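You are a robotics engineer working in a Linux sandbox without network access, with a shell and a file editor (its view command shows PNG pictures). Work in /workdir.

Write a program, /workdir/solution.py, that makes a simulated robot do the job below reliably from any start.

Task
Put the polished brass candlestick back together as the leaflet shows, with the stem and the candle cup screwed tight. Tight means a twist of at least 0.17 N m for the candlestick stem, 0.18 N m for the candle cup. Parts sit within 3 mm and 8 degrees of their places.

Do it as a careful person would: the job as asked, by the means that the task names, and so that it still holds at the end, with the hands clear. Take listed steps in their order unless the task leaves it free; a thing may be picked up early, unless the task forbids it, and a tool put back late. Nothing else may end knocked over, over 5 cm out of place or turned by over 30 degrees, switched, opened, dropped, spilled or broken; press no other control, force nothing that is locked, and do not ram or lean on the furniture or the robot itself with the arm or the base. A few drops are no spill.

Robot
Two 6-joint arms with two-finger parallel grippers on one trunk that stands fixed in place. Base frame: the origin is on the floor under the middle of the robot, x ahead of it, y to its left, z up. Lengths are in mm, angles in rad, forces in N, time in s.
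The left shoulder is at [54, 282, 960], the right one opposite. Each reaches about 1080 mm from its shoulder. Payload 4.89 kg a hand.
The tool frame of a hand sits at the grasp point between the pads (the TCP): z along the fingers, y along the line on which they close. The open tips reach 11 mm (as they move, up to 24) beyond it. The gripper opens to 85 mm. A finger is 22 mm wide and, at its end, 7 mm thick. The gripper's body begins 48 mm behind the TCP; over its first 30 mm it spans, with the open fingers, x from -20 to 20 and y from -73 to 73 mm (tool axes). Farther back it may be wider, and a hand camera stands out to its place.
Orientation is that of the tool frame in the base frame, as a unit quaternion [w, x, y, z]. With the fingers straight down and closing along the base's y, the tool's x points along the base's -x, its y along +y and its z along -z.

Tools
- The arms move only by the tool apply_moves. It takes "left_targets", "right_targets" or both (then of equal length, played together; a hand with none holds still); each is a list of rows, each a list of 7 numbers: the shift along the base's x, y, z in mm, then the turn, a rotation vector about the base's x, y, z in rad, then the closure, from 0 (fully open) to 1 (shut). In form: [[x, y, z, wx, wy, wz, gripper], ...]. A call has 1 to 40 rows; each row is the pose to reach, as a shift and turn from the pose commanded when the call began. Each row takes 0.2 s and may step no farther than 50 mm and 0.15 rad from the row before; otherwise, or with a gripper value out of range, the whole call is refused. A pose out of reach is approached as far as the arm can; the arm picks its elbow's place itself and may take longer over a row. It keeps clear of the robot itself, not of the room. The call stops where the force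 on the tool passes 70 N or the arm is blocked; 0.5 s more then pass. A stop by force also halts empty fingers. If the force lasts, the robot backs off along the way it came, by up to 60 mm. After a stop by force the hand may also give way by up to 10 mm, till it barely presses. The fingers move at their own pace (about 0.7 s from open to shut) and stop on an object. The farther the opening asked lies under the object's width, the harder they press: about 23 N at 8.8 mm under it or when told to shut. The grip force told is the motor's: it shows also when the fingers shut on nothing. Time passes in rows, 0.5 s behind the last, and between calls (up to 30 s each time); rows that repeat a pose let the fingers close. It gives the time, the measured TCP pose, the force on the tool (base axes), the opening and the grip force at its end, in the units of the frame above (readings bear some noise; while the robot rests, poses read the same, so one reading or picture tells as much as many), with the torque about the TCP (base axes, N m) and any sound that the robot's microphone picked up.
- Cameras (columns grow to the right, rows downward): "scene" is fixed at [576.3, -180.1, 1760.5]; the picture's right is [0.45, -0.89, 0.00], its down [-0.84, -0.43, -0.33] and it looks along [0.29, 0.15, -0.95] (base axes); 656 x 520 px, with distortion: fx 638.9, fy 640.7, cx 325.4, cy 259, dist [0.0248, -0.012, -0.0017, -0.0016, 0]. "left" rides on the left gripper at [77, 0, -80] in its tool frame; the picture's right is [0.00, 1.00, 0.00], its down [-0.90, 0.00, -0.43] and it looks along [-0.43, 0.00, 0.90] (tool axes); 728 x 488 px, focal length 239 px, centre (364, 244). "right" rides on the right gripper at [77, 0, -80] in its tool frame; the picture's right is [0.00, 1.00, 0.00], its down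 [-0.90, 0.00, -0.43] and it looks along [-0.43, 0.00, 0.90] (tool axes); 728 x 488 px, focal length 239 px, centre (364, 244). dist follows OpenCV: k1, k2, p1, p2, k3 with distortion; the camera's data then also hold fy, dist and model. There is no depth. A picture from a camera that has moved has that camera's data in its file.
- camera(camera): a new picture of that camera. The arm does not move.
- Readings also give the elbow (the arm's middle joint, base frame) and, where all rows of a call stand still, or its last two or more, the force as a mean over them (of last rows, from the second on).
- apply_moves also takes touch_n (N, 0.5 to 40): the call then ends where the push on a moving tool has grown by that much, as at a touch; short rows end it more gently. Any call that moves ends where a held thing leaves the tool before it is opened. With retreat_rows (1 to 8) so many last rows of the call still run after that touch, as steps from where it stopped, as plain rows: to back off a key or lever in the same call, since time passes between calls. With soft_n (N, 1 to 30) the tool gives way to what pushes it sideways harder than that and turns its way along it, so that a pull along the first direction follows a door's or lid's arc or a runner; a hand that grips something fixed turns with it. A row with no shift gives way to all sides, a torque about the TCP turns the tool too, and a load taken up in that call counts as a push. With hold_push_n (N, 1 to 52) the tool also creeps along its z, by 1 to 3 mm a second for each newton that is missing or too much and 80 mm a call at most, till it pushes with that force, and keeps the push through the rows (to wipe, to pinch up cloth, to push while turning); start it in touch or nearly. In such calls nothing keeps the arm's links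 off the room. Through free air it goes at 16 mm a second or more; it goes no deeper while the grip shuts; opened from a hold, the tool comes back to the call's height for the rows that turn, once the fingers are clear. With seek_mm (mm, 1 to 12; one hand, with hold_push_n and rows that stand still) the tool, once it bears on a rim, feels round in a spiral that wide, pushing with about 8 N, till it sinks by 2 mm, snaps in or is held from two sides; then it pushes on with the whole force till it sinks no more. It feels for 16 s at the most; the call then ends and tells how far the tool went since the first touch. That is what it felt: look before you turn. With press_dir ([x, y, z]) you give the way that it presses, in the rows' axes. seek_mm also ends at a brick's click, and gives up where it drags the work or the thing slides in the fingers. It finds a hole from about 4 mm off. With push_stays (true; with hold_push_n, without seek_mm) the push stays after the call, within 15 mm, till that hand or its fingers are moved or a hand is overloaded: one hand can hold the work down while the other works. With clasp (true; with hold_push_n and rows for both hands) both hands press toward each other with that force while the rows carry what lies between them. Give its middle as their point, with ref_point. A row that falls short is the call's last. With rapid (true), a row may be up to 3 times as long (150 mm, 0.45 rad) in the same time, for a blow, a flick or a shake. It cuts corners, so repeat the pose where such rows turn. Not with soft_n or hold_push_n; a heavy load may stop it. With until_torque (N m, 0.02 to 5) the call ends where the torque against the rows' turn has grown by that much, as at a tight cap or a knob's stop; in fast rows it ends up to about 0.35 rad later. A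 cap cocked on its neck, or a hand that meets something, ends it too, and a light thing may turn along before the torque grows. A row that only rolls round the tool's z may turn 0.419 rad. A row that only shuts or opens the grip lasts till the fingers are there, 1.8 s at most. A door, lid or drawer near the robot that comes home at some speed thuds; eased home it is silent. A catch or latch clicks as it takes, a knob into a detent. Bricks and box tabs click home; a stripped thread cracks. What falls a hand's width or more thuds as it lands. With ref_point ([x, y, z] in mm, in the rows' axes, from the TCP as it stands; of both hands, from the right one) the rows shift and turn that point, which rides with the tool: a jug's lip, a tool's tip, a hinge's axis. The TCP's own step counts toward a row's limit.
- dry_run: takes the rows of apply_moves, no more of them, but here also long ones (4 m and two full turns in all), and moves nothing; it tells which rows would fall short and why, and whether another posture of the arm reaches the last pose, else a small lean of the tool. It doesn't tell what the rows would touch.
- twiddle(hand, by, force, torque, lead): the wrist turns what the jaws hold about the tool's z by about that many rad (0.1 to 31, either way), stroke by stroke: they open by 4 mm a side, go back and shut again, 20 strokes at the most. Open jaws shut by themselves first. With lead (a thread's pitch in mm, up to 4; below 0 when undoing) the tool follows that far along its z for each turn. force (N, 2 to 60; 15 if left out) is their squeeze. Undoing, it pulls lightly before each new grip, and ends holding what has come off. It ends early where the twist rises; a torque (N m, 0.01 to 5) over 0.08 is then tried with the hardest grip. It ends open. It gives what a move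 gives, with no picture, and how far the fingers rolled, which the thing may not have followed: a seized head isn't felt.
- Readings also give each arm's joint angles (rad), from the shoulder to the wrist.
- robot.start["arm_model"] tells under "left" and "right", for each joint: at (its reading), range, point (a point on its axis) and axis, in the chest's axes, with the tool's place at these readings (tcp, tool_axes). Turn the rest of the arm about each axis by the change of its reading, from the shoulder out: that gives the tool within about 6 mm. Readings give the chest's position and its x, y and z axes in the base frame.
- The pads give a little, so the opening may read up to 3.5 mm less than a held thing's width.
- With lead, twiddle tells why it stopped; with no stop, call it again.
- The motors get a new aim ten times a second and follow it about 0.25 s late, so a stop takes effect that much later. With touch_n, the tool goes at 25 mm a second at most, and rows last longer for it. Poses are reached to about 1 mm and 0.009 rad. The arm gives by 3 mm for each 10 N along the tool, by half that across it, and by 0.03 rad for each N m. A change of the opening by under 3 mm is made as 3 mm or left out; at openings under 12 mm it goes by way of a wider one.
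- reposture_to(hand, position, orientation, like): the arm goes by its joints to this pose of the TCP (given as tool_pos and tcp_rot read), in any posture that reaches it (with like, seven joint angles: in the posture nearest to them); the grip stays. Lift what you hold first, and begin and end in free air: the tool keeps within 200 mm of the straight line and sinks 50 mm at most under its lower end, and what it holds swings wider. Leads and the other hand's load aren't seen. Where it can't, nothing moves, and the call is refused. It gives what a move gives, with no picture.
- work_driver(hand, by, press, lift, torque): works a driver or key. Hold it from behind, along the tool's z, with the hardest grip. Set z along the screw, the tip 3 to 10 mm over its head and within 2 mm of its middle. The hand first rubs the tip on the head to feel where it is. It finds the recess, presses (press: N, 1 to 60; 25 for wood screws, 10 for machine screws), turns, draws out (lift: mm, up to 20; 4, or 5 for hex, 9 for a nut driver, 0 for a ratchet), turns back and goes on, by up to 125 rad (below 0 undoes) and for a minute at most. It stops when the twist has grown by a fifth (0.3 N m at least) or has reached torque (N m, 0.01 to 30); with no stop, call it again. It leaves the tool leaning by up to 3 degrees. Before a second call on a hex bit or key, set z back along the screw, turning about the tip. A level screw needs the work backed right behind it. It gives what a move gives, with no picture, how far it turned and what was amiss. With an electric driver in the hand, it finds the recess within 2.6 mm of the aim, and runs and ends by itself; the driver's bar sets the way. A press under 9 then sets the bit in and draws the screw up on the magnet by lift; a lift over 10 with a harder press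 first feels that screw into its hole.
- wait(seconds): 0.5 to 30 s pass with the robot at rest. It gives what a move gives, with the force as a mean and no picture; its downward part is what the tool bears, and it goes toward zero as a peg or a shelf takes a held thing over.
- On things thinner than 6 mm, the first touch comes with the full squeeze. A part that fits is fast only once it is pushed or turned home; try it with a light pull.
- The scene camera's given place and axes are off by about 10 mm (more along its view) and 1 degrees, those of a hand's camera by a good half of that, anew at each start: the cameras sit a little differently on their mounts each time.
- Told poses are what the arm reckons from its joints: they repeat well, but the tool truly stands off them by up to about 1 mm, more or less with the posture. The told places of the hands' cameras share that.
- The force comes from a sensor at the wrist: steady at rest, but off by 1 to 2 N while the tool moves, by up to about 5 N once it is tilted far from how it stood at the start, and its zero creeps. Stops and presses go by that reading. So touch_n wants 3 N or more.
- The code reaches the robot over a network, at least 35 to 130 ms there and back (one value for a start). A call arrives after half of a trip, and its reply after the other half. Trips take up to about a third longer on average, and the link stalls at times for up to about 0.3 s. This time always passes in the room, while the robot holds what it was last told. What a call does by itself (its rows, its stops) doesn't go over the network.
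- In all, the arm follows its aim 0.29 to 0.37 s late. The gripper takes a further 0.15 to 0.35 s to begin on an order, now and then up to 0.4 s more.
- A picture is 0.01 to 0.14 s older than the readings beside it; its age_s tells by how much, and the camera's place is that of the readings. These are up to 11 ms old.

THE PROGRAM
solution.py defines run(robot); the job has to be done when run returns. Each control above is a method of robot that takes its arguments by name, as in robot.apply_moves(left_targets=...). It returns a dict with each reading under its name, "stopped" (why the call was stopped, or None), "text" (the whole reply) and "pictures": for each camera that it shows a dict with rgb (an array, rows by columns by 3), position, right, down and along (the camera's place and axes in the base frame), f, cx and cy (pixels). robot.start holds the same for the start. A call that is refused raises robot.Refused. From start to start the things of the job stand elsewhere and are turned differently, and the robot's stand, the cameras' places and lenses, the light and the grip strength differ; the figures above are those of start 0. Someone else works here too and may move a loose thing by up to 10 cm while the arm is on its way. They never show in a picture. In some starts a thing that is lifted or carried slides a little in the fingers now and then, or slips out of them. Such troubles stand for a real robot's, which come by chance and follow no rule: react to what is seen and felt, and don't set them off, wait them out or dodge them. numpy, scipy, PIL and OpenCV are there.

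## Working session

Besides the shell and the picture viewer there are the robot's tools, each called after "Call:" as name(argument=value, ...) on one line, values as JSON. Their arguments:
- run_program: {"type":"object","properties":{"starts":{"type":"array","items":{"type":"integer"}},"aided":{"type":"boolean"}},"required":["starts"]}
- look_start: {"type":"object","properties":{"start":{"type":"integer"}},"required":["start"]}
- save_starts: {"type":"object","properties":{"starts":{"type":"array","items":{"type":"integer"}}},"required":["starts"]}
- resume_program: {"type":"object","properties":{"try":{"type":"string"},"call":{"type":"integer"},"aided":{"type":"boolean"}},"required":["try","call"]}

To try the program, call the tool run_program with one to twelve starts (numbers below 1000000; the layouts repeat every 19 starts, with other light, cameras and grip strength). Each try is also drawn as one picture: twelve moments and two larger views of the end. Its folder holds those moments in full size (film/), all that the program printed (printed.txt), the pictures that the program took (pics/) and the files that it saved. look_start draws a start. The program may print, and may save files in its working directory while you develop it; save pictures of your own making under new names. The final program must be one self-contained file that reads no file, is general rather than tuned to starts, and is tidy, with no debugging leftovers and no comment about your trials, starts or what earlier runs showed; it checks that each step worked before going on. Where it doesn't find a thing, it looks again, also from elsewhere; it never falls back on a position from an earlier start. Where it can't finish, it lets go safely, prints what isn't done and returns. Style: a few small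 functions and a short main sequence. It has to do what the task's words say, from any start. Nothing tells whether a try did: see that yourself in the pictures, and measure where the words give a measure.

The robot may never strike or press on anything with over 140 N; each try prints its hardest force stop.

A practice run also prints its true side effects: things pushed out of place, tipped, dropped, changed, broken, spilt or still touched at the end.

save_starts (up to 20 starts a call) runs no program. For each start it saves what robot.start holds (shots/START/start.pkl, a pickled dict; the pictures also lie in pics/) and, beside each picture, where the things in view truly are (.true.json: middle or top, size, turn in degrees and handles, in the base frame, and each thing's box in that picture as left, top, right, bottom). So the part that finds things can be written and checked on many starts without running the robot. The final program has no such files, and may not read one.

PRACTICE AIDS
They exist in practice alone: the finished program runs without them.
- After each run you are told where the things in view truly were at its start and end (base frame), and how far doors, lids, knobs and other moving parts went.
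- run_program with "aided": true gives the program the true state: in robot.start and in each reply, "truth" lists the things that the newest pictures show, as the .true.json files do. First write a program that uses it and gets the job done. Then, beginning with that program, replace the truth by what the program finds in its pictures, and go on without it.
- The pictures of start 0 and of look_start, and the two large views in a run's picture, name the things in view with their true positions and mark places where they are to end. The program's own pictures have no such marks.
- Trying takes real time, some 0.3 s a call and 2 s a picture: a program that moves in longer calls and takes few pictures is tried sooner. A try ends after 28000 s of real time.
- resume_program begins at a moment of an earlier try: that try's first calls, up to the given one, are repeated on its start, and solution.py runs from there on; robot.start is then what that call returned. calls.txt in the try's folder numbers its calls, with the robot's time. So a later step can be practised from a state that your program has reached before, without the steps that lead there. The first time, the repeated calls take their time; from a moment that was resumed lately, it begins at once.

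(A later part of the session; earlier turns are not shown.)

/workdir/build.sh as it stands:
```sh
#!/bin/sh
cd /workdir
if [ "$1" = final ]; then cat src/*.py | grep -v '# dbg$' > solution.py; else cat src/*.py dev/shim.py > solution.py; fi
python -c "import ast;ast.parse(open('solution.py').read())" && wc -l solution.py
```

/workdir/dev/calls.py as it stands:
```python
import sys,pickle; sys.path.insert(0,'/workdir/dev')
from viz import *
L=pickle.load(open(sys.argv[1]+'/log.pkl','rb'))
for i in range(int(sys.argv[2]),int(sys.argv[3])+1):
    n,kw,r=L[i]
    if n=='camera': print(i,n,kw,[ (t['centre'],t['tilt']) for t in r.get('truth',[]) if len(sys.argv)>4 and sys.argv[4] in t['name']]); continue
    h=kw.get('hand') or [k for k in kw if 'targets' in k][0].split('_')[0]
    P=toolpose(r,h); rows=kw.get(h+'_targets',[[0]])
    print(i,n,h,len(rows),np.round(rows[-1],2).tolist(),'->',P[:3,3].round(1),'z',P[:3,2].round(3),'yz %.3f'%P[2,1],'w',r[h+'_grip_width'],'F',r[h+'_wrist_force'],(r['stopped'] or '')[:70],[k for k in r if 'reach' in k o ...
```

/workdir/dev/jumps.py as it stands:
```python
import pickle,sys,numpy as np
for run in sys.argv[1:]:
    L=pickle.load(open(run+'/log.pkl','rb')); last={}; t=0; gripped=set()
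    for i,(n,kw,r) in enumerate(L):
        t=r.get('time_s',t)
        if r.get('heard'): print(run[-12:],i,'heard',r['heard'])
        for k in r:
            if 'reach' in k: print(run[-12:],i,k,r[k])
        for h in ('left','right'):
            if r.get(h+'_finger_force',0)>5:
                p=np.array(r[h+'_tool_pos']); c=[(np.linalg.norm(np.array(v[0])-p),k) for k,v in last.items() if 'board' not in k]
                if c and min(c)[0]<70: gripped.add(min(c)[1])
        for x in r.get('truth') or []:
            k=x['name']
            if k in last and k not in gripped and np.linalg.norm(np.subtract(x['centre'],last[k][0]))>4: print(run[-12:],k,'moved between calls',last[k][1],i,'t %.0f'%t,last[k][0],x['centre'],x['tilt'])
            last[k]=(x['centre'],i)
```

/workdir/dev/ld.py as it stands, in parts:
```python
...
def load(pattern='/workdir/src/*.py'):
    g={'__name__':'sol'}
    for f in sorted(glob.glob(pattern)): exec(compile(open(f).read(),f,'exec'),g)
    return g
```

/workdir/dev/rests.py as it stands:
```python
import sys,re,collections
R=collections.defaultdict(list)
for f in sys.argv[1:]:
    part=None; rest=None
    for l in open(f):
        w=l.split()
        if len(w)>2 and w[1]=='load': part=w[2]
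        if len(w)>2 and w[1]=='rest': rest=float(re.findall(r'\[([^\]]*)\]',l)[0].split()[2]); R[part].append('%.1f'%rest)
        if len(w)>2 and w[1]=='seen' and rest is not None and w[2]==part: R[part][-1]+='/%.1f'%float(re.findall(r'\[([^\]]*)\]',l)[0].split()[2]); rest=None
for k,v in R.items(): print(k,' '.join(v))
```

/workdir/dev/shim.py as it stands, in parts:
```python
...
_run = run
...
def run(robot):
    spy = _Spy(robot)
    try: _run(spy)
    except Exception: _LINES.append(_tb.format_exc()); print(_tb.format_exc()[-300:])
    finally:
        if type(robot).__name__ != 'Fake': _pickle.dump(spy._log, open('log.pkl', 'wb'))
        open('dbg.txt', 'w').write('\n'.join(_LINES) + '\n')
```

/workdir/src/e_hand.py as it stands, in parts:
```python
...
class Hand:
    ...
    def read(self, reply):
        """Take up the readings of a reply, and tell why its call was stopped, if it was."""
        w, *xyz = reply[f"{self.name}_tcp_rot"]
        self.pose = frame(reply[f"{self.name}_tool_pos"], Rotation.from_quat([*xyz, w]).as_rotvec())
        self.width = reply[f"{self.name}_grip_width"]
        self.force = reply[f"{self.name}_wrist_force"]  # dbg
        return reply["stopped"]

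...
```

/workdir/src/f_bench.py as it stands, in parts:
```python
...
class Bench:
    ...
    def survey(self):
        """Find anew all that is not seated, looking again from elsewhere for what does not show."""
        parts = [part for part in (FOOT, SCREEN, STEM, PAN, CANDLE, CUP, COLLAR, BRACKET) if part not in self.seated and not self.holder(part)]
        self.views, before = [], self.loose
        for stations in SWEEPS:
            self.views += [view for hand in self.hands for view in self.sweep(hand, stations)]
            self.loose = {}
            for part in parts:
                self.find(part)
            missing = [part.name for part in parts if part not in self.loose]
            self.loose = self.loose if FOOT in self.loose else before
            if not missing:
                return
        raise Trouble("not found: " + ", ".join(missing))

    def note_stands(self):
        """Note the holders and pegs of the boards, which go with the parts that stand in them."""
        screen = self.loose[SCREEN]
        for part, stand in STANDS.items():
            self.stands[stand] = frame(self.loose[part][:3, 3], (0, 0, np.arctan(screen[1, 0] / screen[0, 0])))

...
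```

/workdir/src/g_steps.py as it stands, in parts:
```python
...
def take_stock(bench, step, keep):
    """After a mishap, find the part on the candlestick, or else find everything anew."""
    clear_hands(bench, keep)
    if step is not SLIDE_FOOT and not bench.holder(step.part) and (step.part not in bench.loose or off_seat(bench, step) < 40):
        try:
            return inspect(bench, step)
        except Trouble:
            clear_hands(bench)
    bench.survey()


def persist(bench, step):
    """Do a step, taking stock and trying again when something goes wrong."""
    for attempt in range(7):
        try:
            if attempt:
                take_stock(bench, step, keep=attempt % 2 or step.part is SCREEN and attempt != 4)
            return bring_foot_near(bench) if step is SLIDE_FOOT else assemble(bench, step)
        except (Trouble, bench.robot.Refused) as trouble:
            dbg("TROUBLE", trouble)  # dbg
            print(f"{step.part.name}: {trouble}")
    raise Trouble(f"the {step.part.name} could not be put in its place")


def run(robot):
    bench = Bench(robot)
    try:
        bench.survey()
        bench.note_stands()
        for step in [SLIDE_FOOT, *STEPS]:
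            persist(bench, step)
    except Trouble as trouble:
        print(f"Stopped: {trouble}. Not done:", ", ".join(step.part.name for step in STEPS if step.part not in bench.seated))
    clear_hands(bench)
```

```bash
cd /workdir && python - <<'E'
def sub(p,old,new):
    s=open(p).read(); assert s.count(old)==1,(p,old,s.count(old)); open(p,'w').write(s.replace(old,new))
B='src/f_bench.py'; S='src/g_steps.py'
sub(B,'''            if not missing:
                return
''','''            if not missing:
                return self.stands or self.note_stands()
''')
sub(S,'''        bench.survey()
        bench.note_stands()
        for step in''','''        for step in''')
sub(S,'''            if attempt:
                take_stock(''','''            if attempt or not bench.loose:
                take_stock(''')
sub('dev/shim.py',"    try: _run(spy)\n","    try: _run(spy)\n")
E
cat >> dev/shim.py <<'E'
_persist = persist
_STATES = {}
def persist(bench, step):
    _STATES[step.part.name] = (_CALLS[0], {k: {p.name: T for p, T in getattr(bench, k).items()} for k in ('loose', 'stands', 'seated')}, [(h.mount, h.gains) for h in bench.hands])
    _pickle.dump(_STATES, open('states.pkl', 'wb'))
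    return _persist(bench, step)
E
./build.sh
```

```text
1060 solution.py
```

Call:
run_program(starts=[1,2,5,6,7,8,11,12,14,16,18,4], aided=true)

```text
start 1: the program ran to its end; ended at 644 s after 231 calls; force stops 0; side effects: none; picture: runs/017_start1/film.png
truly, at the start (base frame, mm): candlestick foot middle [747.0, -4.0, 771.0], turned 63.0 degrees; lotus collar middle [719.0, 224.0, 754.0], turned -44.0 degrees; screen bracket middle [710.0, -306.0, 760.0], turned -23.0 degrees; drip pan middle [597.0, 382.0, 753.0], turned 171.0 degrees; altar candle middle [784.0, 240.0, 790.0], turned -94.0 degrees; butterfly screen middle [758.0, -291.0, 804.0], turned -89.0 degrees; candlestick stem middle [791.0, 350.0, 799.0], turned -94.0 degrees; candle cup middle [620.0, -406.0, 765.0], turned 119.0 degrees; second candlestick board middle [701.0, -292.0, 753.0], turned -89.0 degrees; first candlestick board middle [728.0, 314.0, 750.0], turned -94.0 degrees
truly, at the end (base frame, mm): candlestick foot middle [746.0, -4.0, 771.0], turned 50.0 degrees; lotus collar middle [747.0, -4.0, 786.0], turned -78.0 degrees; screen bracket middle [765.0, -5.0, 879.0], turned -92.0 degrees; drip pan middle [747.0, -4.0, 886.0], turned 167.0 degrees; altar candle middle [746.0, -4.0, 942.0], turned -94.0 degrees; butterfly screen middle [792.0, -6.0, 927.0], turned -92.0 degrees; candlestick stem middle [746.0, -4.0, 843.0], turned -121.0 degrees; candle cup middle [746.0, -4.0, 902.0], turned 95.0 degrees; second candlestick board middle [701.0, -292.0, 753.0], turned -89.0 degrees; first candlestick board middle [728.0, 314.0, 750.0], turned -94.0 degrees

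start 2: the program ran to its end; ended at 675 s after 258 calls; force stops 0; side effects: none; picture: runs/017_start2/film.png
truly, at the start (base frame, mm): candlestick foot middle [857.0, 38.0, 771.0], turned 124.0 degrees; lotus collar middle [775.0, 309.0, 754.0], turned -21.0 degrees; screen bracket middle [777.0, -364.0, 760.0], turned -58.0 degrees; drip pan middle [762.0, 412.0, 753.0], turned 56.0 degrees; altar candle middle [876.0, 280.0, 790.0], turned -81.0 degrees; butterfly screen middle [826.0, -295.0, 804.0], turned -87.0 degrees; candlestick stem middle [859.0, 389.0, 799.0], turned -81.0 degrees; candle cup middle [770.0, -293.0, 765.0], turned 125.0 degrees; first candlestick board middle [806.0, 340.0, 750.0], turned -81.0 degrees; second candlestick board middle [769.0, -298.0, 753.0], turned -87.0 degrees
truly, at the end (base frame, mm): candlestick foot middle [770.0, -17.0, 771.0], turned 128.0 degrees; lotus collar middle [770.0, -18.0, 786.0], turned -22.0 degrees; screen bracket middle [789.0, -16.0, 879.0], turned -87.0 degrees; drip pan middle [770.0, -17.0, 886.0], turned 53.0 degrees; altar candle middle [770.0, -17.0, 942.0], turned -80.0 degrees; butterfly screen middle [815.0, -15.0, 927.0], turned -88.0 degrees; candlestick stem middle [770.0, -17.0, 843.0], turned -94.0 degrees; candle cup middle [770.0, -17.0, 902.0], turned 135.0 degrees; second candlestick board middle [769.0, -298.0, 753.0], turned -87.0 degrees; first candlestick board middle [806.0, 340.0, 750.0], turned -81.0 degrees

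start 5: the program ran to its end; ended at 694 s after 250 calls; force stops 0; side effects: none; picture: runs/017_start5/film.png
truly, at the start (base frame, mm): candlestick foot middle [730.0, -111.0, 771.0], turned -14.0 degrees; lotus collar middle [848.0, 320.0, 754.0], turned 27.0 degrees; screen bracket middle [642.0, -408.0, 760.0], turned 73.0 degrees; drip pan middle [717.0, 268.0, 753.0], turned -114.0 degrees; altar candle middle [777.0, 161.0, 790.0], turned -97.0 degrees; butterfly screen middle [728.0, -407.0, 804.0], turned -85.0 degrees; candlestick stem middle [790.0, 270.0, 799.0], turned -97.0 degrees; candle cup middle [634.0, -470.0, 765.0], turned -174.0 degrees; second candlestick board middle [672.0, -411.0, 753.0], turned -85.0 degrees; first candlestick board middle [725.0, 237.0, 750.0], turned -97.0 degrees
truly, at the end (base frame, mm): candlestick foot middle [730.0, -111.0, 771.0], turned -14.0 degrees; lotus collar middle [731.0, -112.0, 786.0], turned 5.0 degrees; screen bracket middle [750.0, -112.0, 879.0], turned -94.0 degrees; drip pan middle [731.0, -112.0, 886.0], turned -120.0 degrees; altar candle middle [730.0, -111.0, 942.0], turned -95.0 degrees; butterfly screen middle [775.0, -114.0, 927.0], turned -92.0 degrees; candlestick stem middle [730.0, -111.0, 843.0], turned -117.0 degrees; candle cup middle [730.0, -111.0, 902.0], turned -164.0 degrees; second candlestick board middle [672.0, -411.0, 753.0], turned -85.0 degrees; first candlestick board middle [725.0, 237.0, 750.0], turned -97.0 degrees

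start 6: the program ran to its end; ended at 738 s after 294 calls; force stops 0; side effects: none; picture: runs/017_start6/film.png
truly, at the start (base frame, mm): candlestick foot middle [717.0, -35.0, 771.0], turned 28.0 degrees; lotus collar middle [761.0, 343.0, 754.0], turned 98.0 degrees; screen bracket middle [656.0, -441.0, 760.0], turned 30.0 degrees; drip pan middle [552.0, 186.0, 753.0], turned -24.0 degrees; altar candle middle [743.0, 165.0, 790.0], turned -92.0 degrees; butterfly screen middle [708.0, -415.0, 804.0], turned -84.0 degrees; candlestick stem middle [746.0, 275.0, 799.0], turned -92.0 degrees; candle cup middle [689.0, -529.0, 765.0], turned 29.0 degrees; second candlestick board middle [652.0, -422.0, 753.0], turned -84.0 degrees; first candlestick board middle [685.0, 237.0, 750.0], turned -92.0 degrees
truly, at the end (base frame, mm): candlestick foot middle [717.0, -35.0, 771.0], turned 26.0 degrees; lotus collar middle [717.0, -36.0, 786.0], turned 142.0 degrees; screen bracket middle [736.0, -37.0, 879.0], turned -96.0 degrees; drip pan middle [717.0, -36.0, 886.0], turned -34.0 degrees; altar candle middle [716.0, -35.0, 942.0], turned -94.0 degrees; butterfly screen middle [762.0, -40.0, 927.0], turned -95.0 degrees; candlestick stem middle [717.0, -35.0, 843.0], turned -117.0 degrees; candle cup middle [717.0, -35.0, 902.0], turned 8.0 degrees; second candlestick board middle [653.0, -422.0, 753.0], turned -84.0 degrees; first candlestick board middle [685.0, 237.0, 750.0], turned -92.0 degrees
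screen: the screen is no longer where it was

start 7: the program ran to its end; ended at 759 s after 309 calls; force stops 0; side effects: none; picture: runs/017_start7/film.png
truly, at the start (base frame, mm): candlestick foot middle [874.0, -193.0, 771.0], turned 117.0 degrees; lotus collar middle [760.0, 106.0, 754.0], turned 132.0 degrees; screen bracket middle [770.0, -422.0, 760.0], turned -2.0 degrees; drip pan middle [788.0, 280.0, 753.0], turned 134.0 degrees; altar candle middle [869.0, 137.0, 790.0], turned -96.0 degrees; butterfly screen middle [832.0, -448.0, 804.0], turned -84.0 degrees; candlestick stem middle [880.0, 247.0, 799.0], turned -96.0 degrees; candle cup middle [719.0, -554.0, 765.0], turned 166.0 degrees; second candlestick board middle [776.0, -454.0, 753.0], turned -84.0 degrees; first candlestick board middle [816.0, 213.0, 750.0], turned -96.0 degrees
truly, at the end (base frame, mm): candlestick foot middle [766.0, -55.0, 771.0], turned 115.0 degrees; lotus collar middle [767.0, -55.0, 786.0], turned 146.0 degrees; screen bracket middle [785.0, -55.0, 879.0], turned -91.0 degrees; drip pan middle [767.0, -55.0, 886.0], turned 127.0 degrees; altar candle middle [766.0, -54.0, 942.0], turned -97.0 degrees; butterfly screen middle [813.0, -55.0, 927.0], turned -92.0 degrees; candlestick stem middle [766.0, -55.0, 843.0], turned -116.0 degrees; candle cup middle [766.0, -55.0, 902.0], turned 141.0 degrees; second candlestick board middle [787.0, -453.0, 753.0], turned -83.0 degrees; first candlestick board middle [816.0, 213.0, 750.0], turned -96.0 degrees
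collar: the collar does not go on

start 8: the program ran to its end; ended at 895 s after 334 calls; force stops 0; side effects: none; picture: runs/017_start8/film.png
truly, at the start (base frame, mm): candlestick foot middle [680.0, -22.0, 771.0], turned 157.0 degrees; lotus collar middle [829.0, 301.0, 754.0], turned 28.0 degrees; screen bracket middle [666.0, -397.0, 760.0], turned -142.0 degrees; drip pan middle [585.0, 195.0, 753.0], turned 91.0 degrees; altar candle middle [771.0, 179.0, 790.0], turned -91.0 degrees; butterfly screen middle [753.0, -280.0, 804.0], turned -94.0 degrees; candlestick stem middle [773.0, 289.0, 799.0], turned -91.0 degrees; candle cup middle [701.0, -271.0, 765.0], turned -108.0 degrees; second candlestick board middle [697.0, -276.0, 753.0], turned -94.0 degrees; first candlestick board middle [713.0, 250.0, 750.0], turned -91.0 degrees
truly, at the end (base frame, mm): candlestick foot middle [679.0, -22.0, 771.0], turned 161.0 degrees; lotus collar middle [680.0, -22.0, 786.0], turned -73.0 degrees; screen bracket middle [698.0, -22.0, 879.0], turned -89.0 degrees; drip pan middle [680.0, -23.0, 886.0], turned 89.0 degrees; altar candle middle [679.0, -23.0, 942.0], turned -91.0 degrees; butterfly screen middle [724.0, -22.0, 927.0], turned -90.0 degrees; candlestick stem middle [679.0, -22.0, 843.0], turned -111.0 degrees; candle cup middle [679.0, -22.0, 902.0], turned -100.0 degrees; second candlestick board middle [697.0, -276.0, 753.0], turned -94.0 degrees; first candlestick board middle [713.0, 250.0, 750.0], turned -91.0 degrees
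collar: the collar is no longer where it was
bracket: the bracket is no longer where it was
bracket: the right hand stopped in row 5 (right hand): the held thing left the tool; the commanded pose is now the measured one

start 11: the program ran to its end; ended at 661 s after 242 calls; force stops 0; side effects: none; picture: runs/017_start11/film.png
truly, at the start (base frame, mm): candlestick foot middle [775.0, 29.0, 771.0], turned -154.0 degrees; lotus collar middle [846.0, 339.0, 754.0], turned -166.0 degrees; screen bracket middle [637.0, -364.0, 760.0], turned -155.0 degrees; drip pan middle [676.0, 407.0, 753.0], turned -25.0 degrees; altar candle middle [797.0, 251.0, 790.0], turned -85.0 degrees; butterfly screen middle [748.0, -298.0, 804.0], turned -95.0 degrees; candlestick stem middle [788.0, 361.0, 799.0], turned -85.0 degrees; candle cup middle [706.0, -345.0, 765.0], turned 17.0 degrees; first candlestick board middle [732.0, 316.0, 750.0], turned -85.0 degrees; second candlestick board middle [692.0, -292.0, 753.0], turned -95.0 degrees
truly, at the end (base frame, mm): candlestick foot middle [749.0, 16.0, 771.0], turned -163.0 degrees; lotus collar middle [750.0, 15.0, 786.0], turned -160.0 degrees; screen bracket middle [768.0, 16.0, 879.0], turned -89.0 degrees; drip pan middle [750.0, 15.0, 886.0], turned -31.0 degrees; altar candle middle [749.0, 16.0, 942.0], turned -86.0 degrees; butterfly screen middle [794.0, 16.0, 927.0], turned -89.0 degrees; candlestick stem middle [749.0, 16.0, 843.0], turned -103.0 degrees; candle cup middle [749.0, 16.0, 902.0], turned 26.0 degrees; second candlestick board middle [692.0, -292.0, 753.0], turned -95.0 degrees; first candlestick board middle [732.0, 316.0, 750.0], turned -85.0 degrees

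start 12: the program ran to its end; ended at 703 s after 243 calls; force stops 0; side effects: none; picture: runs/017_start12/film.png
truly, at the start (base frame, mm): candlestick foot middle [811.0, -67.0, 771.0], turned 146.0 degrees; lotus collar middle [692.0, 250.0, 754.0], turned 151.0 degrees; screen bracket middle [675.0, -386.0, 760.0], turned -100.0 degrees; drip pan middle [808.0, 353.0, 753.0], turned 47.0 degrees; altar candle middle [808.0, 155.0, 790.0], turned -95.0 degrees; butterfly screen middle [804.0, -357.0, 804.0], turned -99.0 degrees; candlestick stem middle [818.0, 264.0, 799.0], turned -95.0 degrees; candle cup middle [721.0, -326.0, 765.0], turned -150.0 degrees; first candlestick board middle [755.0, 230.0, 750.0], turned -95.0 degrees; second candlestick board middle [748.0, -348.0, 753.0], turned -99.0 degrees
truly, at the end (base frame, mm): candlestick foot middle [772.0, -44.0, 771.0], turned 136.0 degrees; lotus collar middle [773.0, -44.0, 786.0], turned 152.0 degrees; screen bracket middle [792.0, -43.0, 879.0], turned -88.0 degrees; drip pan middle [773.0, -44.0, 886.0], turned 45.0 degrees; altar candle middle [772.0, -44.0, 942.0], turned -96.0 degrees; butterfly screen middle [818.0, -42.0, 927.0], turned -88.0 degrees; candlestick stem middle [772.0, -44.0, 843.0], turned -107.0 degrees; candle cup middle [772.0, -44.0, 902.0], turned -170.0 degrees; second candlestick board middle [743.0, -347.0, 753.0], turned -99.0 degrees; first candlestick board middle [755.0, 230.0, 750.0], turned -95.0 degrees

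start 14: the program ran to its end; ended at 674 s after 243 calls; force stops 0; side effects: none; picture: runs/017_start14/film.png
truly, at the start (base frame, mm): candlestick foot middle [808.0, -106.0, 771.0], turned 173.0 degrees; lotus collar middle [879.0, 114.0, 754.0], turned -115.0 degrees; screen bracket middle [677.0, -358.0, 760.0], turned 29.0 degrees; drip pan middle [692.0, 261.0, 753.0], turned -26.0 degrees; altar candle middle [808.0, 81.0, 790.0], turned -99.0 degrees; butterfly screen middle [805.0, -380.0, 804.0], turned -77.0 degrees; candlestick stem middle [825.0, 190.0, 799.0], turned -99.0 degrees; candle cup middle [726.0, -465.0, 765.0], turned 90.0 degrees; second candlestick board middle [750.0, -393.0, 753.0], turned -77.0 degrees; first candlestick board middle [760.0, 159.0, 750.0], turned -99.0 degrees
truly, at the end (base frame, mm): candlestick foot middle [759.0, -67.0, 771.0], turned 164.0 degrees; lotus collar middle [759.0, -67.0, 786.0], turned -135.0 degrees; screen bracket middle [778.0, -67.0, 879.0], turned -89.0 degrees; drip pan middle [759.0, -67.0, 886.0], turned -29.0 degrees; altar candle middle [759.0, -67.0, 942.0], turned -98.0 degrees; butterfly screen middle [804.0, -67.0, 927.0], turned -91.0 degrees; candlestick stem middle [759.0, -67.0, 843.0], turned -124.0 degrees; candle cup middle [759.0, -67.0, 902.0], turned 27.0 degrees; second candlestick board middle [749.0, -393.0, 753.0], turned -77.0 degrees; first candlestick board middle [760.0, 159.0, 750.0], turned -99.0 degrees

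start 16: the program ran to its end; ended at 980 s after 392 calls; force stops 0; side effects: none; picture: runs/017_start16/film.png
truly, at the start (base frame, mm): candlestick foot middle [765.0, -186.0, 771.0], turned -6.0 degrees; lotus collar middle [655.0, 94.0, 754.0], turned -29.0 degrees; screen bracket middle [726.0, -413.0, 760.0], turned -23.0 degrees; drip pan middle [762.0, 103.0, 753.0], turned -4.0 degrees; altar candle middle [833.0, 38.0, 790.0], turned -80.0 degrees; butterfly screen middle [780.0, -458.0, 804.0], turned -90.0 degrees; candlestick stem middle [815.0, 146.0, 799.0], turned -80.0 degrees; candle cup middle [728.0, -555.0, 765.0], turned -179.0 degrees; first candlestick board middle [762.0, 97.0, 750.0], turned -80.0 degrees; second candlestick board middle [723.0, -458.0, 753.0], turned -90.0 degrees
truly, at the end (base frame, mm): candlestick foot middle [643.0, -200.0, 771.0], turned -18.0 degrees; lotus collar middle [643.0, -200.0, 786.0], turned -33.0 degrees; screen bracket middle [659.0, -186.0, 879.0], turned -50.0 degrees; drip pan middle [642.0, -199.0, 886.0], turned 1.0 degrees; altar candle middle [643.0, -199.0, 942.0], turned -81.0 degrees; butterfly screen middle [779.0, -458.0, 804.0], turned -90.0 degrees; candlestick stem middle [643.0, -200.0, 843.0], turned -110.0 degrees; candle cup middle [643.0, -200.0, 902.0], turned 148.0 degrees; second candlestick board middle [724.0, -457.0, 753.0], turned -90.0 degrees; first candlestick board middle [762.0, 97.0, 750.0], turned -80.0 degrees
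foot: the right hand stopped in row 12 (right hand): the held thing left the tool; the commanded pose is now the measured one
bracket: the bracket is no longer where it was
screen: the right hand has no free way
screen: the right hand has no free way
screen: the right hand has no free way
screen: the right hand has no free way
screen: the right hand has no free way
screen: the right hand has no free way
screen: the right hand has no free way
Stopped: the screen could not be put in its place. Not done: screen

start 18: the program ran to its end; ended at 779 s after 302 calls; force stops 0; side effects: none; picture: runs/017_start18/film.png
truly, at the start (base frame, mm): candlestick foot middle [816.0, -75.0, 771.0], turned 82.0 degrees; lotus collar middle [717.0, 188.0, 754.0], turned 32.0 degrees; screen bracket middle [732.0, -277.0, 760.0], turned 155.0 degrees; drip pan middle [768.0, 386.0, 753.0], turned 168.0 degrees; altar candle middle [858.0, 215.0, 790.0], turned -99.0 degrees; butterfly screen middle [840.0, -352.0, 804.0], turned -86.0 degrees; candlestick stem middle [875.0, 324.0, 799.0], turned -99.0 degrees; candle cup middle [803.0, -434.0, 765.0], turned -175.0 degrees; first candlestick board middle [810.0, 294.0, 750.0], turned -99.0 degrees; second candlestick board middle [784.0, -357.0, 753.0], turned -86.0 degrees
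truly, at the end (base frame, mm): candlestick foot middle [726.0, -107.0, 771.0], turned 76.0 degrees; lotus collar middle [726.0, -107.0, 786.0], turned 34.0 degrees; screen bracket middle [745.0, -109.0, 879.0], turned -96.0 degrees; drip pan middle [725.0, -107.0, 886.0], turned 158.0 degrees; altar candle middle [725.0, -107.0, 942.0], turned -81.0 degrees; butterfly screen middle [770.0, -112.0, 927.0], turned -96.0 degrees; candlestick stem middle [726.0, -107.0, 843.0], turned -112.0 degrees; candle cup middle [726.0, -107.0, 902.0], turned 164.0 degrees; second candlestick board middle [784.0, -357.0, 753.0], turned -86.0 degrees; first candlestick board middle [810.0, 294.0, 750.0], turned -99.0 degrees
foot: the foot is no longer where it was

start 4: the program ran to its end; ended at 686 s after 243 calls; force stops 0; side effects: none; picture: runs/017_start4/film.png
truly, at the start (base frame, mm): candlestick foot middle [809.0, -100.0, 771.0], turned -55.0 degrees; lotus collar middle [948.0, 46.0, 754.0], turned 11.0 degrees; screen bracket middle [763.0, -400.0, 760.0], turned 177.0 degrees; drip pan middle [723.0, 147.0, 753.0], turned 163.0 degrees; altar candle middle [901.0, 105.0, 790.0], turned -85.0 degrees; butterfly screen middle [853.0, -445.0, 804.0], turned -94.0 degrees; candlestick stem middle [891.0, 214.0, 799.0], turned -85.0 degrees; candle cup middle [863.0, -538.0, 765.0], turned 25.0 degrees; first candlestick board middle [835.0, 169.0, 750.0], turned -85.0 degrees; second candlestick board middle [796.0, -441.0, 753.0], turned -94.0 degrees
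truly, at the end (base frame, mm): candlestick foot middle [760.0, -66.0, 771.0], turned -56.0 degrees; lotus collar middle [761.0, -66.0, 786.0], turned -19.0 degrees; screen bracket middle [779.0, -66.0, 879.0], turned -90.0 degrees; drip pan middle [760.0, -67.0, 886.0], turned 157.0 degrees; altar candle middle [760.0, -66.0, 942.0], turned -86.0 degrees; butterfly screen middle [806.0, -66.0, 927.0], turned -91.0 degrees; candlestick stem middle [760.0, -66.0, 843.0], turned -105.0 degrees; candle cup middle [760.0, -66.0, 902.0], turned -56.0 degrees; second candlestick board middle [795.0, -440.0, 753.0], turned -94.0 degrees; first candlestick board middle [835.0, 169.0, 750.0], turned -85.0 degrees
```

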